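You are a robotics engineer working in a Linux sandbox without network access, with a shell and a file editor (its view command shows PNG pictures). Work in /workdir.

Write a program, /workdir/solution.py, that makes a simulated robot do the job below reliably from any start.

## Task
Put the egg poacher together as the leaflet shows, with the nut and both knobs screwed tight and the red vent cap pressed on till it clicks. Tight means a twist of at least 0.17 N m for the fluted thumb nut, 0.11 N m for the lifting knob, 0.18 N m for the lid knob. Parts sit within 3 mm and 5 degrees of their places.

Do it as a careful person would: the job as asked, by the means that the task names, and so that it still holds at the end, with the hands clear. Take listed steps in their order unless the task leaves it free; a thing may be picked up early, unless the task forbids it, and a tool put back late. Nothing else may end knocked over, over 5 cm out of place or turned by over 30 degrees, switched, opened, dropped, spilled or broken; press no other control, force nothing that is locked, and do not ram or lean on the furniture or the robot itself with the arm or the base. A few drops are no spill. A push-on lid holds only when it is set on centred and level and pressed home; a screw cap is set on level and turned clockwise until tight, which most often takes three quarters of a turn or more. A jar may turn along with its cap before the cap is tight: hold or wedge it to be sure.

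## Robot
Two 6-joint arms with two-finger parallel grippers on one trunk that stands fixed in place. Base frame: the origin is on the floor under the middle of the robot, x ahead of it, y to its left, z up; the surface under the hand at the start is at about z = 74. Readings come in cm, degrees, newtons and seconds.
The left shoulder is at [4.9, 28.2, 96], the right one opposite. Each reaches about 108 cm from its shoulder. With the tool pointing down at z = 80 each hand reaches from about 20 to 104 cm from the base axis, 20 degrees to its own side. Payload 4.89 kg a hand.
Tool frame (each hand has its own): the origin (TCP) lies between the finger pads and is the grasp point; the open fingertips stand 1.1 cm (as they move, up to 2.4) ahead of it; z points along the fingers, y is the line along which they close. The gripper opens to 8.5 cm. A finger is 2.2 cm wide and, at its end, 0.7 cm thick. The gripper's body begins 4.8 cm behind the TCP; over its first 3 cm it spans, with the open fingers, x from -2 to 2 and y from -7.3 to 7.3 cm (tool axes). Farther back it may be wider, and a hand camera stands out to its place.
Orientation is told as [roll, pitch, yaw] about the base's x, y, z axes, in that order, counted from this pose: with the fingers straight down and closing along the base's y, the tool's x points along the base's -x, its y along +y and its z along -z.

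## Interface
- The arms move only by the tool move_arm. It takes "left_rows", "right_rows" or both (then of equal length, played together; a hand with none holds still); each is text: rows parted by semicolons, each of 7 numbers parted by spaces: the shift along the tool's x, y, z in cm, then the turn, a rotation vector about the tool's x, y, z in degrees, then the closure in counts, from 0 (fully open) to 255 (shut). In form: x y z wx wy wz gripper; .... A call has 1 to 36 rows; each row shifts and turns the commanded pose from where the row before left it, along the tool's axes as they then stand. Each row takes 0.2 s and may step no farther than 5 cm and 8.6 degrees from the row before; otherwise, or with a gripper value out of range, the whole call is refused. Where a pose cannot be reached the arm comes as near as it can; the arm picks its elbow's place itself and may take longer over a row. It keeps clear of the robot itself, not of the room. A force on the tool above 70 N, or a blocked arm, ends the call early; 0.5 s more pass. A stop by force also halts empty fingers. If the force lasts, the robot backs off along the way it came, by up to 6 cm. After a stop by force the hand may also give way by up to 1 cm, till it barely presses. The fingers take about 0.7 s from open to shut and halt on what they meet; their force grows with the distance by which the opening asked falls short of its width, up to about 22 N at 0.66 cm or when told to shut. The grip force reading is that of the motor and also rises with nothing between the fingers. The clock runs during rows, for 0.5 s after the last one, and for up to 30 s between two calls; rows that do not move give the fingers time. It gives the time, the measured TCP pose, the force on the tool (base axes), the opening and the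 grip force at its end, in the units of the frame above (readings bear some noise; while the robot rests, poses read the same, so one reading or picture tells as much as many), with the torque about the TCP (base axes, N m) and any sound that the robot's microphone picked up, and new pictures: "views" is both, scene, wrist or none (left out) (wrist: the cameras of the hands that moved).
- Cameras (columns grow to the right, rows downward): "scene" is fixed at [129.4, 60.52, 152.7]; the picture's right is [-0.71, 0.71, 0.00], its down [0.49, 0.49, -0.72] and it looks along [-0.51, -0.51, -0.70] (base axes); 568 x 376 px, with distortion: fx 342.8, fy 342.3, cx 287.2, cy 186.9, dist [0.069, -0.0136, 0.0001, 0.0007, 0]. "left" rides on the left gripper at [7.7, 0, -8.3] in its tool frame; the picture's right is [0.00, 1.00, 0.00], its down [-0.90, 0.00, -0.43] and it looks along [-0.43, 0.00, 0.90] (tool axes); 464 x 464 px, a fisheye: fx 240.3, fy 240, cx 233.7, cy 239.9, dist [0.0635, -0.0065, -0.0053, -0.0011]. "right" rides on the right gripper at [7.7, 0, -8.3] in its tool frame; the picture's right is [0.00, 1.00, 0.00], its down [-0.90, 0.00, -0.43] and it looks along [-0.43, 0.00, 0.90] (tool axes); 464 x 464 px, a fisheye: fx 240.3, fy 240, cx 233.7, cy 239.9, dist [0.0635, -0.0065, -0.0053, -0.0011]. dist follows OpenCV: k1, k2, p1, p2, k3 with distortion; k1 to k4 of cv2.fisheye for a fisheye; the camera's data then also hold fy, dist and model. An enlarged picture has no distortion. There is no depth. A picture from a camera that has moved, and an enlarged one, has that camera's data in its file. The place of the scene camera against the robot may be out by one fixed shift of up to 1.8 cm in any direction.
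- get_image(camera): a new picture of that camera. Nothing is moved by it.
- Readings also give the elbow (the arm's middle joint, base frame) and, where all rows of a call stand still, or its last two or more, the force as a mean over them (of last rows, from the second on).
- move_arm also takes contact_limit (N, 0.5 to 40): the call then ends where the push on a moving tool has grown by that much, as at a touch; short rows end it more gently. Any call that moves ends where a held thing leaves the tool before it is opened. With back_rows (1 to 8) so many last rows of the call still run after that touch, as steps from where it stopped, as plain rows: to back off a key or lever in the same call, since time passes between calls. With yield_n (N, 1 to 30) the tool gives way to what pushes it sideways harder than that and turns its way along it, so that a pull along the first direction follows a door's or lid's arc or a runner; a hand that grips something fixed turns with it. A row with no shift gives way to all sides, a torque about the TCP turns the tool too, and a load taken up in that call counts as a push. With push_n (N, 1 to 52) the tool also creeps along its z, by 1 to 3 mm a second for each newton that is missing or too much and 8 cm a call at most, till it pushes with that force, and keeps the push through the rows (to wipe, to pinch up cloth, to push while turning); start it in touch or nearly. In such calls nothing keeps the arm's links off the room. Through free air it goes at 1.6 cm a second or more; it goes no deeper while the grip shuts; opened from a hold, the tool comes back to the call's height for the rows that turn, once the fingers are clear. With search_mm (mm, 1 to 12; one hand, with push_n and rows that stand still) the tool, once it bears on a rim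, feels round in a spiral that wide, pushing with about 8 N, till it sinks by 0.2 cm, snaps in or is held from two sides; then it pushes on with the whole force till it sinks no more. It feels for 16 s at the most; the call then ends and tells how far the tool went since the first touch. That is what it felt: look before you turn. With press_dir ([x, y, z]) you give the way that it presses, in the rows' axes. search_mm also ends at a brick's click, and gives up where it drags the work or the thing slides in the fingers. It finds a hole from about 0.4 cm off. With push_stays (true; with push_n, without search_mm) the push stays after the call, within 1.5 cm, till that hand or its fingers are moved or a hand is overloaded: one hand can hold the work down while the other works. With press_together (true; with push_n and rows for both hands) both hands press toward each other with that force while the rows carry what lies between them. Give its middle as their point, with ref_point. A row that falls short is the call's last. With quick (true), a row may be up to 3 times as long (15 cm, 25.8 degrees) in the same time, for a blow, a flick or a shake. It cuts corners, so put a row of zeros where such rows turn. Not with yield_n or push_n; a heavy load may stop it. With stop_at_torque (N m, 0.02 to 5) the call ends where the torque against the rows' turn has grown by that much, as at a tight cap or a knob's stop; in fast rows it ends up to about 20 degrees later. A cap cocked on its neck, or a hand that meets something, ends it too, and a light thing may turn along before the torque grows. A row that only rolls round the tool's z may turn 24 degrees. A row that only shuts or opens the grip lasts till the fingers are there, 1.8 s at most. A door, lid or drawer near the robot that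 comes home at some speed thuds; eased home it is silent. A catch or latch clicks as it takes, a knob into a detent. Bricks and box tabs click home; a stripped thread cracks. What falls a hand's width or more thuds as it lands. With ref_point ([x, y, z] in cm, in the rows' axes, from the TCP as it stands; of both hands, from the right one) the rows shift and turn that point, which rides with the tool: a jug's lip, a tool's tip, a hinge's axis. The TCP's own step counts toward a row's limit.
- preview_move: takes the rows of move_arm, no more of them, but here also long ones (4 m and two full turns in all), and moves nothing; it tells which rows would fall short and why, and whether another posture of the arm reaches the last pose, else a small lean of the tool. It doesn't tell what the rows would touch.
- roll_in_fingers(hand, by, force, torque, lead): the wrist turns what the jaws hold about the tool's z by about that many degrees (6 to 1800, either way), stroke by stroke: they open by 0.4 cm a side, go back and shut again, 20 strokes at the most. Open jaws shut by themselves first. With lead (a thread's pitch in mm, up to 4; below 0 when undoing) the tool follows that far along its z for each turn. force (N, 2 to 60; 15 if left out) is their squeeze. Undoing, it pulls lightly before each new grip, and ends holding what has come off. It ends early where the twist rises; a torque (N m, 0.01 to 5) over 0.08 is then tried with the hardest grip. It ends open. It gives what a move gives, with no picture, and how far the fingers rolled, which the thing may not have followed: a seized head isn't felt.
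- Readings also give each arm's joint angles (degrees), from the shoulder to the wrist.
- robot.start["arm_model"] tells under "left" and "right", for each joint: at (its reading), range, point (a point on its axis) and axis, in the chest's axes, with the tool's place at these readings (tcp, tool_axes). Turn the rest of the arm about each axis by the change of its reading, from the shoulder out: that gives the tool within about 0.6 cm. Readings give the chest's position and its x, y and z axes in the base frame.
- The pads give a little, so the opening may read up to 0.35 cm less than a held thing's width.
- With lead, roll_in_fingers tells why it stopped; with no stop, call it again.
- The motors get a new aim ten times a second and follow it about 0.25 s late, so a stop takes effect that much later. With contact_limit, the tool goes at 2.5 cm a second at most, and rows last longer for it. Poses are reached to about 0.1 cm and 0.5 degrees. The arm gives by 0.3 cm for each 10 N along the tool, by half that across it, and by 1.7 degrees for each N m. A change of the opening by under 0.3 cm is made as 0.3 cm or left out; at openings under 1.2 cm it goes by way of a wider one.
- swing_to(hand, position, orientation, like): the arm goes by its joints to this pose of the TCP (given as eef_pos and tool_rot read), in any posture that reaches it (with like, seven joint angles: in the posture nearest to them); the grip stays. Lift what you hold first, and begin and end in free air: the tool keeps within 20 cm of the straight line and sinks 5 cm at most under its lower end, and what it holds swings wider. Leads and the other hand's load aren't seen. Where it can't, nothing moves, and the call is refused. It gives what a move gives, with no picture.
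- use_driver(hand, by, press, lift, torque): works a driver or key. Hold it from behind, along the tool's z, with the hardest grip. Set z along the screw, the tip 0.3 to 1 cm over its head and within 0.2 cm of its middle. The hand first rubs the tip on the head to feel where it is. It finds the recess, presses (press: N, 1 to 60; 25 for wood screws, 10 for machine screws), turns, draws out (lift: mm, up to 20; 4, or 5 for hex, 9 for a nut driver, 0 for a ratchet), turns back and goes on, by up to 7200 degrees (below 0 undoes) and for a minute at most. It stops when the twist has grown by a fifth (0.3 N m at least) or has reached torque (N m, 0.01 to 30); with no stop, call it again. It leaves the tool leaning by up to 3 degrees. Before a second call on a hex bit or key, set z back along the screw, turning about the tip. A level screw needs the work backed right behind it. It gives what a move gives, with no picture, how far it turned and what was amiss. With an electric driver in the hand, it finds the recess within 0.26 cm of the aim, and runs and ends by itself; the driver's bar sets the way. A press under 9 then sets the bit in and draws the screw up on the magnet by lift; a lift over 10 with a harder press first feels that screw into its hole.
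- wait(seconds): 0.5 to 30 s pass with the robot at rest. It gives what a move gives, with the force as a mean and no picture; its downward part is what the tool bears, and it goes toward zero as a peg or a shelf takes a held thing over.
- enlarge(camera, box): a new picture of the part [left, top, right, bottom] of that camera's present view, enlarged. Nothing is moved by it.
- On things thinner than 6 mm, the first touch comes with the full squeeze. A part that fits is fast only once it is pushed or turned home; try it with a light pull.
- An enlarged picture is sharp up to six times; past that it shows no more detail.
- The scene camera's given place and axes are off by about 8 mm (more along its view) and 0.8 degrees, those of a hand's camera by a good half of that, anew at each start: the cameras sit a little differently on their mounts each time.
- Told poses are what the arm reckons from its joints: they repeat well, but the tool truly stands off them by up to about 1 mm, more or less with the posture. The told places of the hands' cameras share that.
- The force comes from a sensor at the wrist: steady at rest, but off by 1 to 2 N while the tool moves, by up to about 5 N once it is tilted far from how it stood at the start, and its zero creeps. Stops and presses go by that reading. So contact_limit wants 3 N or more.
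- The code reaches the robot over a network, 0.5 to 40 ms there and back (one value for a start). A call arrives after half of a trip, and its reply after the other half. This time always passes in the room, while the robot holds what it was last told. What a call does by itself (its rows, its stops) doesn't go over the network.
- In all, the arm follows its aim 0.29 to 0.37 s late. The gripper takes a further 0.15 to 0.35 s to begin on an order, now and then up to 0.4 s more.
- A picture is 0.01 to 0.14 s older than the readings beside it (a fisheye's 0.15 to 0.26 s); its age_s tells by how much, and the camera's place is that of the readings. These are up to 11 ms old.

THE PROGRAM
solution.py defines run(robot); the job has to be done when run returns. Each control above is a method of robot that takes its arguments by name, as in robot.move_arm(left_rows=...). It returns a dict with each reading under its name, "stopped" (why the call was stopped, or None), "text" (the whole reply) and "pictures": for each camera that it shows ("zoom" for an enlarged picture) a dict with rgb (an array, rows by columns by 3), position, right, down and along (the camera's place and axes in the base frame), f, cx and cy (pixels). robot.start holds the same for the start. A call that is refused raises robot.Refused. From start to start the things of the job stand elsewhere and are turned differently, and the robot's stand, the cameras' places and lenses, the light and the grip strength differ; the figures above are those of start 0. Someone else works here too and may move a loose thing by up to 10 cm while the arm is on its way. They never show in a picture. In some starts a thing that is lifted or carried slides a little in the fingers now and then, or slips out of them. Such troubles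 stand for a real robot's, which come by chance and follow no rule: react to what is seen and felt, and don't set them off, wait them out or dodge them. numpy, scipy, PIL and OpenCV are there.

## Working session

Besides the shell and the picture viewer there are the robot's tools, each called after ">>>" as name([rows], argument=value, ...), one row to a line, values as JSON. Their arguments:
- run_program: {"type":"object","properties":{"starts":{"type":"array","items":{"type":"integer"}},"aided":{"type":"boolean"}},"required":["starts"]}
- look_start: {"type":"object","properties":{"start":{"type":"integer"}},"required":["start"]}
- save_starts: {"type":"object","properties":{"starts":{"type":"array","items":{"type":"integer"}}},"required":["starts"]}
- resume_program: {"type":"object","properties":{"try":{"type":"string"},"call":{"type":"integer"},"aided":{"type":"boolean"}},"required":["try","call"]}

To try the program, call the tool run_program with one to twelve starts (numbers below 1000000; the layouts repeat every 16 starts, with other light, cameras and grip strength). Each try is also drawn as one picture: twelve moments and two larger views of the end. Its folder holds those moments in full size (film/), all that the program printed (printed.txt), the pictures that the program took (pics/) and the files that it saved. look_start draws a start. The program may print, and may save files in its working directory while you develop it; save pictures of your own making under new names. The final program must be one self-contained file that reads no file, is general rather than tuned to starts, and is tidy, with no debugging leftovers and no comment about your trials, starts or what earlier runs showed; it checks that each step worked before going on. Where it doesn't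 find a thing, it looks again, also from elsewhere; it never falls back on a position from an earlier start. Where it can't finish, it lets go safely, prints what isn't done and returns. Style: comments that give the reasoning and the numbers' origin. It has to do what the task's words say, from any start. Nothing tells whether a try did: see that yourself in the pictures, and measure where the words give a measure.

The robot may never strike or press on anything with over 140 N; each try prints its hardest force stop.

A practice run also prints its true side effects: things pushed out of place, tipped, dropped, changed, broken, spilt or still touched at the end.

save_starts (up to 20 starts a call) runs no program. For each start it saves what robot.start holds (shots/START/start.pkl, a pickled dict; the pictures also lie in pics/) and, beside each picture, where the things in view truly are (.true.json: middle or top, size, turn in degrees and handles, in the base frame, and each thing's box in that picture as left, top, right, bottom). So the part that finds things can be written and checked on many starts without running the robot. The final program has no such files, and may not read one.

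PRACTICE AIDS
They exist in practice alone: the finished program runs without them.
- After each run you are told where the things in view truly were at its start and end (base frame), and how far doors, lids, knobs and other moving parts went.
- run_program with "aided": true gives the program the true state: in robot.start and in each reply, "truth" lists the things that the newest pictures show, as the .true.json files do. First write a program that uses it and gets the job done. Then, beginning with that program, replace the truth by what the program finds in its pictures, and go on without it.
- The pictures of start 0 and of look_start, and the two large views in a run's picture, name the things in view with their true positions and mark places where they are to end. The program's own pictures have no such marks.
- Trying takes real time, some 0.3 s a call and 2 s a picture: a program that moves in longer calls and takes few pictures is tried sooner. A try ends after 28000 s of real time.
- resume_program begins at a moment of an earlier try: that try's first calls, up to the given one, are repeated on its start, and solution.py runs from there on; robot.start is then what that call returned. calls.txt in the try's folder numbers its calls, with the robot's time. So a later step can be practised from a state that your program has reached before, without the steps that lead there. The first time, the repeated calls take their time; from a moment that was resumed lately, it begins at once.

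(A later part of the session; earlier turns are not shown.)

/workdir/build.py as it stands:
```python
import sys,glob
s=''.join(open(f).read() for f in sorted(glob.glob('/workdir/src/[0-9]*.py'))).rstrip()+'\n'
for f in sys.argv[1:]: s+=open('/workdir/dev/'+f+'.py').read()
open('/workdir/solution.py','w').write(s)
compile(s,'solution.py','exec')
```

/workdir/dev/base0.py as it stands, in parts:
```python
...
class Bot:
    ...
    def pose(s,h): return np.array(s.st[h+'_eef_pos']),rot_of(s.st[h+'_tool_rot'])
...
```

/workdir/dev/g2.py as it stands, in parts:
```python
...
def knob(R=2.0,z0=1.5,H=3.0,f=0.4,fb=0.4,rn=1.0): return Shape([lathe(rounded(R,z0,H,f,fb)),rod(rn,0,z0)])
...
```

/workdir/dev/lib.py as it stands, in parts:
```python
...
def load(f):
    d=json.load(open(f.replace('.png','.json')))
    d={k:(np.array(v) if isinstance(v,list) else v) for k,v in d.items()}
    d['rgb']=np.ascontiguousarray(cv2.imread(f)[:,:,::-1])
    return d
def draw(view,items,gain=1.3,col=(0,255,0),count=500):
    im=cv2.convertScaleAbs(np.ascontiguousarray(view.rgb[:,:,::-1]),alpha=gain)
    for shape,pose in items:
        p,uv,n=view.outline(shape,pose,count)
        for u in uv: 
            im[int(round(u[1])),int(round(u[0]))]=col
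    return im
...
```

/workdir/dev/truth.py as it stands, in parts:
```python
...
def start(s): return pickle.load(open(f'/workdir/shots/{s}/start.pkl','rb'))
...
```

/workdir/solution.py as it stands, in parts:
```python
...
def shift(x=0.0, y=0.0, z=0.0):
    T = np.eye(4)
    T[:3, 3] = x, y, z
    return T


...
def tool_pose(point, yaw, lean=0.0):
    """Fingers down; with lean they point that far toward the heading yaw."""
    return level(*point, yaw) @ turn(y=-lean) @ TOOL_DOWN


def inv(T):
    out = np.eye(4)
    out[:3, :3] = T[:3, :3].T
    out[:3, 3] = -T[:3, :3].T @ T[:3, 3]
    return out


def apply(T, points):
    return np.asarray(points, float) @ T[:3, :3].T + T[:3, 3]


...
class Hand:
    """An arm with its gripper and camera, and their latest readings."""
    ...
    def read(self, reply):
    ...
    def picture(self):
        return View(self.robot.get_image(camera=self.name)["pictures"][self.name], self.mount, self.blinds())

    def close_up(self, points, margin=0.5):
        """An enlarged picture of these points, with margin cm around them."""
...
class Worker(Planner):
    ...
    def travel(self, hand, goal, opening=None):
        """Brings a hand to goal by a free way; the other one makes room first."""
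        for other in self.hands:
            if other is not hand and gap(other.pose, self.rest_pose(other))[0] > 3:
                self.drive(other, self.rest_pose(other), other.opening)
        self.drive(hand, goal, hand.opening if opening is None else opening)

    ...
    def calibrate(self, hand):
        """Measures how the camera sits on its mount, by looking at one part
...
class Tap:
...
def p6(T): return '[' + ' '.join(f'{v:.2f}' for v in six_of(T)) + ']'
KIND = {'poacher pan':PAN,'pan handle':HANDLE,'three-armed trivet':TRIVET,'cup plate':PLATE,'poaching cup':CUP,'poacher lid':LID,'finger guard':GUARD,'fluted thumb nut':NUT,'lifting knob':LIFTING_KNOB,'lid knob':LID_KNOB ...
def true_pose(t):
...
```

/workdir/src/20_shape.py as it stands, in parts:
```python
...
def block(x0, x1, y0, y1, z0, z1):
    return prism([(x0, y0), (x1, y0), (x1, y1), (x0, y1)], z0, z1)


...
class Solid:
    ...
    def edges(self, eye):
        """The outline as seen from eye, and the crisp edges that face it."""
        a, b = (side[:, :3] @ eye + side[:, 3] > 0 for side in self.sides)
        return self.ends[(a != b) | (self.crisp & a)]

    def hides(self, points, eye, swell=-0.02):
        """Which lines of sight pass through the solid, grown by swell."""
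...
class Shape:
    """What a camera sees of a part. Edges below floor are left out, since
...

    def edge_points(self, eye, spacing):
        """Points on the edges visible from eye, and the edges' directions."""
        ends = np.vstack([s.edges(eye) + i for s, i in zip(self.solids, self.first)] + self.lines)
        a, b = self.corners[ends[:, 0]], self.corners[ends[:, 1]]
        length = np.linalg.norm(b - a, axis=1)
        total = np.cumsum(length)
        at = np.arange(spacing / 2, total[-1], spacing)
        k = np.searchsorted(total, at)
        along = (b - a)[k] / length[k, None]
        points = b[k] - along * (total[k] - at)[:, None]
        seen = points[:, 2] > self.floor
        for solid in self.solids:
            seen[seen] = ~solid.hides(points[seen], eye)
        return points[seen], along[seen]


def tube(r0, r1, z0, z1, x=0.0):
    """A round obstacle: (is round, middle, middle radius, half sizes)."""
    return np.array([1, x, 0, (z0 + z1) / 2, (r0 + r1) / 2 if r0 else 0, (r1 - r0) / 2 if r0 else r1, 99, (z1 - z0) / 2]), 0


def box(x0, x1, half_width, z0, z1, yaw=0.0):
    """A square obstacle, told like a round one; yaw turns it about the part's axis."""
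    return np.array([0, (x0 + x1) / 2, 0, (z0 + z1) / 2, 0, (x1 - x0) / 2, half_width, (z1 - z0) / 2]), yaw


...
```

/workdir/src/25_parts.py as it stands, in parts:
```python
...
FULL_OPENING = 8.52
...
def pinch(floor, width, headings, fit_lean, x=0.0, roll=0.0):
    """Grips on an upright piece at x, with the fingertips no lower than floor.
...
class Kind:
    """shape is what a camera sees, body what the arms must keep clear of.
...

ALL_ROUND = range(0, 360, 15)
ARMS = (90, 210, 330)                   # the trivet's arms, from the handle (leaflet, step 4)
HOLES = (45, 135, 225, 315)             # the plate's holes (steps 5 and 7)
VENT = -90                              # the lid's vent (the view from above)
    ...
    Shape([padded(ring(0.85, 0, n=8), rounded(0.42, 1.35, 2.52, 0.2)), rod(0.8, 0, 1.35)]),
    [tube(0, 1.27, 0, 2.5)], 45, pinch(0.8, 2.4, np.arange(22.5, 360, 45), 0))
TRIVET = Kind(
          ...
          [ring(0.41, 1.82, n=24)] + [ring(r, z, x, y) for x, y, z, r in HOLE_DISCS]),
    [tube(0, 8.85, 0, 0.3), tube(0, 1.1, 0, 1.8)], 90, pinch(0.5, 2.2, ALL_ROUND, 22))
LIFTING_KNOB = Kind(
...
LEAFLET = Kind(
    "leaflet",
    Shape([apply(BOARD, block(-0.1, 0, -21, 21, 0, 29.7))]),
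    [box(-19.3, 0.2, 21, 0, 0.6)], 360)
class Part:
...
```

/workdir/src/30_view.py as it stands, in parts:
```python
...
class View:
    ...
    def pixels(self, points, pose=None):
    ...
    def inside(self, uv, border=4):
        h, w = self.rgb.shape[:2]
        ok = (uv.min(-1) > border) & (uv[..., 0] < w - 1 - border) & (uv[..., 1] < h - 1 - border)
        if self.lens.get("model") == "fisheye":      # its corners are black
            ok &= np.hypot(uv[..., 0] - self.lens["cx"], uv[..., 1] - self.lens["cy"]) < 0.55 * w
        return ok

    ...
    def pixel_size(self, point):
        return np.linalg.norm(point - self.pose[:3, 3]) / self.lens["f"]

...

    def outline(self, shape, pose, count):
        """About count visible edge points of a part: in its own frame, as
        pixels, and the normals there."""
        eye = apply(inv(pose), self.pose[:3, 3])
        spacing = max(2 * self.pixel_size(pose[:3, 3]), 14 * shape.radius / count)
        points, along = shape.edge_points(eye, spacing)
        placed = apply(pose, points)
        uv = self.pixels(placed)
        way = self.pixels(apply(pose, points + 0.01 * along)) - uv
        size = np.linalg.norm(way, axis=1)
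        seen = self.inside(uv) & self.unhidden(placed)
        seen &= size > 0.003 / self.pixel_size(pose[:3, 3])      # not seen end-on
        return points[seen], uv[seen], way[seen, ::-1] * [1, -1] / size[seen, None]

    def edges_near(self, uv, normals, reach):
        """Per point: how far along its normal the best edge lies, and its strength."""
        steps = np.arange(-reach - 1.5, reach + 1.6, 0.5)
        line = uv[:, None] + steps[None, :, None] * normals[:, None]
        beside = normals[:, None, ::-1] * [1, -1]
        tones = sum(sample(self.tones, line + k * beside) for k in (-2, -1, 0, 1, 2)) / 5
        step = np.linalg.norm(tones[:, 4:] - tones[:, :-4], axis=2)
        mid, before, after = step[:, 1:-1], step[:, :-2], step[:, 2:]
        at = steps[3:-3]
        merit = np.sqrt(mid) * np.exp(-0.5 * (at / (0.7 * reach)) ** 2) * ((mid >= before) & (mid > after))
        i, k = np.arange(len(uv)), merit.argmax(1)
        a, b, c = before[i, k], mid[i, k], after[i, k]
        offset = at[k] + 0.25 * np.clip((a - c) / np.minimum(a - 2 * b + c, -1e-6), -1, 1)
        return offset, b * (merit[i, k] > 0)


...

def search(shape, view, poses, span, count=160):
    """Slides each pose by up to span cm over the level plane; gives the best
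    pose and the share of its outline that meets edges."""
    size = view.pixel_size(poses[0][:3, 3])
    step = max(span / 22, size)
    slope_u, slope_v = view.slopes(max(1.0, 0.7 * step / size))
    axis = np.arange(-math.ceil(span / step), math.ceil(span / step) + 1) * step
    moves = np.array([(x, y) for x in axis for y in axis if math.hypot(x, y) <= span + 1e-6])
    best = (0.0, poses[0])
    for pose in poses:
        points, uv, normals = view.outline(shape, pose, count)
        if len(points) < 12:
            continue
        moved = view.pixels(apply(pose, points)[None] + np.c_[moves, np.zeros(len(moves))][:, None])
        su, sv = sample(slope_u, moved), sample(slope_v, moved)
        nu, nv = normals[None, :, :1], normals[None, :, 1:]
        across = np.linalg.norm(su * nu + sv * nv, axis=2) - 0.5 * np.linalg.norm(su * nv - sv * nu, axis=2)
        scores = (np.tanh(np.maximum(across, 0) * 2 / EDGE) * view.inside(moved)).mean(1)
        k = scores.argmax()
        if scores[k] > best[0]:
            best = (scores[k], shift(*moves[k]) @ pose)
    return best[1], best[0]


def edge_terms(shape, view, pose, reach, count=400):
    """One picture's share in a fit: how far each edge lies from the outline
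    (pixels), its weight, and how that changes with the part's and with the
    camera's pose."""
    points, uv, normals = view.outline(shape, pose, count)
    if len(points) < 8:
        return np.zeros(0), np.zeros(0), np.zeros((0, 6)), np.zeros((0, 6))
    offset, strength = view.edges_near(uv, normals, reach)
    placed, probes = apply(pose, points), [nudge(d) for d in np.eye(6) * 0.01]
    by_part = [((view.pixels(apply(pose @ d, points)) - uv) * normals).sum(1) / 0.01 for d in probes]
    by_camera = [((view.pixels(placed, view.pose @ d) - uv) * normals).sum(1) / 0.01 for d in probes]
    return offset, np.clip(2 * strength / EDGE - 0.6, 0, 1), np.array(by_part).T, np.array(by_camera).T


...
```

```bash
cd /workdir
python3 - <<'E'
s=open('src/20_shape.py').read()
old=s[s.index('    def edge_points(self'):s.index('def tube(')]
new='''    def edge_points(self, eye, spacing):
        """Points on the edges that face eye, and the edges' directions."""
        ends = np.vstack([s.edges(eye) + i for s, i in zip(self.solids, self.first)] + self.lines)
        a, b = self.corners[ends[:, 0]], self.corners[ends[:, 1]]
        length = np.linalg.norm(b - a, axis=1)
        total = np.cumsum(length)
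        at = np.arange(spacing / 2, total[-1], spacing)
        k = np.searchsorted(total, at)
        along = (b - a)[k] / length[k, None]
        points = b[k] - along * (total[k] - at)[:, None]
        return points[points[:, 2] > self.floor], along[points[:, 2] > self.floor]

    def unhidden(self, points, eye):
        seen = np.ones(len(points), bool)
        for solid in self.solids:
            seen[seen] = ~solid.hides(points[seen], eye)
        return seen


'''
open('src/20_shape.py','w').write(s.replace(old,new))
s=open('src/30_view.py').read()
old=s[s.index('    def outline(self'):s.index('    def edges_near')]
new='''    def outline(self, shape, pose, count):
        """Up to count visible edge points of a part: in its own frame, as
        pixels, and the normals there."""
        eye = apply(inv(pose), self.pose[:3, 3])
        size = self.pixel_size(apply(pose, shape.middle))
        points, along = shape.edge_points(eye, min(2 * size, shape.radius / 12))
        keep = np.nonzero(self.inside(self.pixels(apply(pose, points))))[0]
        keep = keep[::len(keep) // (3 * count) + 1]
        keep = keep[shape.unhidden(points[keep], eye)]
        keep = keep[self.unhidden(apply(pose, points[keep]))]
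        keep = keep[::len(keep) // count + 1]
        points, along = points[keep], along[keep]
        uv = self.pixels(apply(pose, points))
        way = self.pixels(apply(pose, points + 0.01 * along)) - uv
        length = np.linalg.norm(way, axis=1)
        seen = length > 0.003 / size      # not seen end-on
        return points[seen], uv[seen], way[seen, ::-1] * [1, -1] / length[seen, None]

'''
s=s.replace(old,new).replace("count=400","count=500").replace("count=160","count=200")
open('src/30_view.py','w').write(s)
s=open('src/25_parts.py').read()
s=s.replace("90, pinch(0.5, 2.2, ALL_ROUND, 22))","90, pinch(0.5, 2.05, FLATS, 22))")
s=s.replace("ALL_ROUND = range(0, 360, 15)\n","ALL_ROUND = range(0, 360, 15)\nFLATS = np.arange(22.5, 360, 45)        # a grip across an eight-sided piece turns it to these headings\n").replace("pinch(0.8, 2.4, np.arange(22.5, 360, 45), 0)","pinch(0.8, 2.45, FLATS, 0)")
open('src/25_parts.py','w').write(s)
E
cat > dev/x6.py <<'E'
def run(robot):
    global TAP
    TAP=robot=Tap(robot)
    hands=[Hand(robot,n) for n in('left','right')]
    W=Worker(hands,74.)
    S=int(os.getcwd().split('start')[-1]);T={}
    for c in ['scene','left','right']:
        for t in json.load(open(f'/workdir/shots/{S%16}/pics/000_{c}.true.json'))['things']: T[(t['name'],tuple(t['centre']))]=t
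    parts=[Part(KIND[t['name']],true_pose(t)) for t in T.values() if t['name'] in KIND]
    W.parts=[Part(Kind('unknown',Shape([block(22,130,-90,90,0,27)]),[box(22,130,90,0,27)],0),shift(z=74))]
    data=[];done=set()
    def keep(v,tag): data.append((tag,v.lens,cv2.imencode('.png',v.rgb)[1],h.name,h.pose.copy(),h.opening))
    for h,s in zip(hands,(1,-1)):
        for x,y,z in((60,12,110),(84,12,106),(84,42,106),(58,45,108)):
            W.travel(h,tool_pose((x,y*s,z),0),FULL_OPENING)
            v=h.picture();keep(v,'raw')
            for i,p in enumerate(parts):
                d=p.middle-v.pose[:3,3]
                if i not in done and p.kind is not LEAFLET and -16<d[0]<(12 if x<70 else 40) and abs(d[1])<(17 if y<20 else 32) and v.unhidden(apply(p.pose,p.kind.shape.corners[::7])).all():
                    done.add(i);keep(h.close_up(apply(p.pose,p.kind.shape.corners),1.5),i)
    W.parts=parts
    for h in hands[::-1]: z=W.calibrate(h);print(h.name,round(z,3),p6(h.mount))
    pickle.dump((data,[(p.kind.name,p.pose) for p in parts],{h.name:h.mount for h in hands},robot.start['pictures']),open(f'/workdir/dev/survey/{S}.pkl','wb'))
E
mkdir -p dev/survey; python3 build.py hook x6
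```

```text
(no output)
```

>>> run_program(starts=[16,17,18,19])

```text
start 16: the program ran to its end; ended at 93 s after 52 calls; force stops 0; side effects: none; picture: runs/015_start16/film.png
truly, at the start (base frame, cm): poacher pan middle [79.6, 0.1, 77.5], turned 95.0 degrees; pan handle middle [99.6, 29.5, 74.8], turned 104.0 degrees; three-armed trivet middle [54.4, 38.8, 76.9], turned -8.0 degrees; cup plate middle [54.9, -39.3, 74.9], turned -82.0 degrees; poaching cup middle [63.6, -4.1, 76.4], turned -2.0 degrees; poaching cup middle [82.0, 24.0, 76.4], turned -59.0 degrees; poaching cup middle [75.6, 37.6, 76.4], turned 1.0 degrees; poaching cup middle [91.2, 49.1, 76.4], turned -158.0 degrees; poacher lid middle [97.4, -27.1, 77.4], turned -101.0 degrees; finger guard middle [68.6, -19.4, 74.6], turned -118.0 degrees; fluted thumb nut middle [73.6, 17.3, 75.2], turned 156.0 degrees; lifting knob middle [100.4, 10.6, 75.2], turned -27.0 degrees; lid knob middle [81.4, -26.5, 75.5], turned -168.0 degrees; vent cap middle [71.9, 24.3, 74.8], turned 58.0 degrees; leaflet middle [49.1, -1.0, 87.3], turned 90.0 degrees
truly, at the end (base frame, cm): poacher pan middle [79.6, 0.1, 77.5], turned 95.0 degrees; pan handle middle [99.6, 29.5, 74.8], turned 104.0 degrees; three-armed trivet middle [54.4, 38.8, 76.9], turned -8.0 degrees; cup plate middle [54.9, -39.3, 74.9], turned -82.0 degrees; poaching cup middle [63.6, -4.1, 76.4], turned -2.0 degrees; poaching cup middle [82.0, 24.0, 76.4], turned -59.0 degrees; poaching cup middle [75.6, 37.6, 76.4], turned 1.0 degrees; poaching cup middle [91.2, 49.1, 76.4], turned -158.0 degrees; poacher lid middle [97.4, -27.1, 77.4], turned -101.0 degrees; finger guard middle [68.6, -19.4, 74.6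], turned -118.0 degrees; fluted thumb nut middle [73.6, 17.3, 75.2], turned 156.0 degrees; lifting knob middle [100.4, 10.6, 75.2], turned -27.0 degrees; lid knob middle [81.4, -26.5, 75.5], turned -168.0 degrees; vent cap middle [71.9, 24.3, 74.8], turned 58.0 degrees
right 73.895 [0.31 0.13 0.24 0.15 -0.39 0.51]
left 73.928 [0.58 0.11 0.05 -0.04 0.38 -0.27]

start 17: the program ran to its end; ended at 83 s after 51 calls; force stops 0; side effects: none; picture: runs/015_start17/film.png
truly, at the start (base frame, cm): poacher pan middle [69.0, 2.8, 77.5], turned 90.0 degrees; pan handle middle [82.5, 28.3, 74.8], turned -26.0 degrees; three-armed trivet middle [40.6, 35.6, 76.9], turned 91.0 degrees; cup plate middle [53.3, -34.4, 74.9], turned -77.0 degrees; poaching cup middle [66.1, 19.5, 76.4], turned -180.0 degrees; poaching cup middle [63.5, 32.4, 76.4], turned -81.0 degrees; poaching cup middle [71.1, 48.9, 76.4], turned -65.0 degrees; poaching cup middle [52.1, 52.3, 76.4], turned 41.0 degrees; poacher lid middle [83.3, -25.4, 77.4], turned -49.0 degrees; finger guard middle [59.7, -16.2, 74.6], turned 89.0 degrees; fluted thumb nut middle [88.3, 13.0, 75.2], turned 138.0 degrees; lifting knob middle [82.5, 40.1, 75.2], turned -172.0 degrees; lid knob middle [71.1, -45.3, 75.5], turned -76.0 degrees; vent cap middle [72.3, 37.1, 74.8], turned 174.0 degrees; leaflet middle [40.4, 2.5, 87.3], turned 92.0 degrees
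truly, at the end (base frame, cm): poacher pan middle [69.0, 2.8, 77.5], turned 90.0 degrees; pan handle middle [82.5, 28.3, 74.8], turned -26.0 degrees; three-armed trivet middle [40.6, 35.6, 76.9], turned 91.0 degrees; cup plate middle [53.3, -34.4, 74.9], turned -77.0 degrees; poaching cup middle [66.1, 19.5, 76.4], turned -180.0 degrees; poaching cup middle [63.5, 32.4, 76.4], turned -81.0 degrees; poaching cup middle [71.1, 48.9, 76.4], turned -65.0 degrees; poaching cup middle [52.1, 52.3, 76.4], turned 41.0 degrees; poacher lid middle [83.3, -25.4, 77.4], turned -49.0 degrees; finger guard middle [59.7, -16.2, 74.6], turned 89.0 degrees; fluted thumb nut middle [88.3, 13.0, 75.2], turned 138.0 degrees; lifting knob middle [82.5, 40.1, 75.2], turned -172.0 degrees; lid knob middle [71.1, -45.3, 75.5], turned -76.0 degrees; vent cap middle [72.3, 37.1, 74.8], turned 174.0 degrees
right 74.016 [-0.03 0.02 -0.69 -0.33 0.07 -0.50]
left 73.941 [0.12 -0.24 0.65 -0.34 -0.08 -0.21]

start 18: the program ran to its end; ended at 85 s after 53 calls; force stops 0; side effects: none; picture: runs/015_start18/film.png
truly, at the start (base frame, cm): poacher pan middle [84.0, -7.2, 77.5], turned 90.0 degrees; pan handle middle [93.3, 18.4, 74.8], turned 81.0 degrees; three-armed trivet middle [59.8, 34.4, 76.9], turned 36.0 degrees; cup plate middle [59.8, -49.6, 74.9], turned 2.0 degrees; poaching cup middle [71.8, 3.7, 76.4], turned 169.0 degrees; poaching cup middle [107.1, 12.6, 76.4], turned 153.0 degrees; poaching cup middle [80.5, 23.6, 76.4], turned -163.0 degrees; poaching cup middle [85.8, 45.6, 76.4], turned 56.0 degrees; poacher lid middle [94.7, -38.0, 77.4], turned -104.0 degrees; finger guard middle [71.8, -30.0, 74.6], turned 153.0 degrees; fluted thumb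 nut middle [79.7, 12.6, 75.2], turned -29.0 degrees; lifting knob middle [68.6, 15.5, 75.2], turned -127.0 degrees; lid knob middle [78.4, -42.4, 75.5], turned 12.0 degrees; vent cap middle [97.0, -7.1, 74.8], turned 41.0 degrees; leaflet middle [54.8, -3.1, 87.3], turned 91.0 degrees
truly, at the end (base frame, cm): poacher pan middle [84.0, -7.2, 77.5], turned 90.0 degrees; pan handle middle [93.3, 18.4, 74.8], turned 81.0 degrees; three-armed trivet middle [59.8, 34.4, 76.9], turned 36.0 degrees; cup plate middle [59.8, -49.6, 74.9], turned 2.0 degrees; poaching cup middle [71.8, 3.7, 76.4], turned 169.0 degrees; poaching cup middle [107.1, 12.6, 76.4], turned 153.0 degrees; poaching cup middle [80.5, 23.6, 76.4], turned -163.0 degrees; poaching cup middle [85.8, 45.6, 76.4], turned 56.0 degrees; poacher lid middle [94.7, -38.0, 77.4], turned -104.0 degrees; finger guard middle [71.8, -30.0, 74.6], turned 153.0 degrees; fluted thumb nut middle [79.7, 12.6, 75.2], turned -29.0 degrees; lifting knob middle [68.6, 15.5, 75.2], turned -127.0 degrees; lid knob middle [78.4, -42.4, 75.5], turned 12.0 degrees; vent cap middle [97.0, -7.1, 74.8], turned 41.0 degrees; leaflet middle [54.8, -3.1, 87.3], turned 91.0 degrees
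right 73.998 [0.18 -0.76 -0.60 -0.02 -0.45 0.55]
left 73.899 [-0.02 -0.03 -0.51 -0.13 -0.07 -0.19]

start 19: the program crashed; ended at 133 s after 72 calls; force stops 0; side effects: none; picture: runs/015_start19/film.png
truly, at the start (base frame, cm): poacher pan middle [74.0, -2.2, 77.5], turned 90.0 degrees; pan handle middle [74.6, 22.2, 74.8], turned -96.0 degrees; three-armed trivet middle [49.5, 37.1, 76.9], turned 50.0 degrees; cup plate middle [48.9, -39.0, 74.9], turned 92.0 degrees; poaching cup middle [61.2, 9.0, 76.4], turned 149.0 degrees; poaching cup middle [82.0, 23.2, 76.4], turned -179.0 degrees; poaching cup middle [99.5, 22.3, 76.4], turned -179.0 degrees; poaching cup middle [62.8, 20.3, 76.4], turned -166.0 degrees; poacher lid middle [85.1, -31.3, 77.4], turned -9.0 degrees; finger guard middle [66.3, -23.8, 74.6], turned 58.0 degrees; fluted thumb nut middle [81.4, 16.1, 75.2], turned -133.0 degrees; lifting knob middle [87.3, 7.2, 75.2], turned 140.0 degrees; lid knob middle [80.6, -49.0, 75.5], turned 111.0 degrees; vent cap middle [91.7, 8.3, 74.8], turned -4.0 degrees; leaflet middle [44.1, -1.0, 87.3], turned 90.0 degrees
truly, at the end (base frame, cm): poacher pan middle [74.0, -2.2, 77.5], turned 90.0 degrees; pan handle middle [74.6, 22.2, 74.8], turned -96.0 degrees; three-armed trivet middle [49.5, 37.1, 76.9], turned 50.0 degrees; cup plate middle [48.9, -39.0, 74.9], turned 92.0 degrees; poaching cup middle [61.2, 9.0, 76.4], turned 149.0 degrees; poaching cup middle [82.0, 23.2, 76.4], turned -179.0 degrees; poaching cup middle [99.5, 22.3, 76.4], turned -179.0 degrees; poaching cup middle [62.8, 20.3, 76.4], turned -166.0 degrees; poacher lid middle [85.1, -31.3, 77.4], turned -9.0 degrees; finger guard middle [66.3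, -23.8, 74.6], turned 58.0 degrees; fluted thumb nut middle [81.4, 16.1, 75.2], turned -133.0 degrees; lifting knob middle [87.3, 7.2, 75.2], turned 140.0 degrees; lid knob middle [80.6, -49.0, 75.5], turned 111.0 degrees; vent cap middle [91.7, 8.3, 74.8], turned -4.0 degrees; leaflet middle [44.1, -1.0, 87.3], turned 90.0 degrees
right 73.975 [0.05 0.30 0.41 0.09 0.38 -0.22]
Traceback (most recent call last):
  File "solution.py", line 1197, in run
    for h in hands[::-1]: z=W.calibrate(h);print(h.name,round(z,3),p6(h.mount))
                            ~~~~~~~~~~~^^^
  File "solution.py", line 1133, in calibrate
    raise Trouble(f"the {hand.name} camera could not be calibrated")
<run_path>.Trouble: the left camera could not be calibrated
```

```bash
cd /workdir; ls -la --time-style=full-iso dev/survey; nproc
```

```text
total 23840
drwxr-xr-x 2 agent agent    4096 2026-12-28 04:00:59.987086717 +0000 .
drwxr-xr-x 3 agent agent    4096 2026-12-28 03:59:36.035083176 +0000 ..
-rw-r--r-- 1 agent agent 7596313 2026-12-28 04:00:59.992400151 +0000 16.pkl
-rw-r--r-- 1 agent agent 8732657 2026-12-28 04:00:54.895637215 +0000 17.pkl
-rw-r--r-- 1 agent agent 8072754 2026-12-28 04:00:56.815086583 +0000 18.pkl
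2
```

```bash
cd /workdir && ls && wc -l src/*.py dev/*.py && nproc && free -g
```

```text
build.py
dev
pics
runs
shots
solution.py
src
start0
    12 src/00_head.py
    75 src/10_geom.py
   141 src/20_shape.py
   160 src/25_parts.py
   206 src/30_view.py
    98 src/40_arm.py
   145 src/45_hand.py
   235 src/50_plan.py
    63 src/60_work.py
    71 dev/base0.py
    13 dev/e1.py
    10 dev/e2.py
    23 dev/e3.py
    19 dev/e4.py
    31 dev/e5.py
    19 dev/g1.py
    62 dev/g2.py
    26 dev/g3.py
    16 dev/g4.py
    15 dev/g5.py
     9 dev/g6.py
    15 dev/g7.py
    10 dev/g8.py
    42 dev/hook.py
    15 dev/lay.py
    21 dev/leaf.py
     9 dev/lf.py
    40 dev/lib.py
    12 dev/mont.py
    67 dev/tp.py
     9 dev/truth.py
    15 dev/x1.py
    93 dev/x2.py
    17 dev/x3.py
    40 dev/x4.py
    27 dev/x5.py
    23 dev/x6.py
    67 dev/xl.py
  1971 total
2
               total        used        free      shared  buff/cache   available
Mem:               3           0           3           0           0           3
Swap:              0           0           0
```

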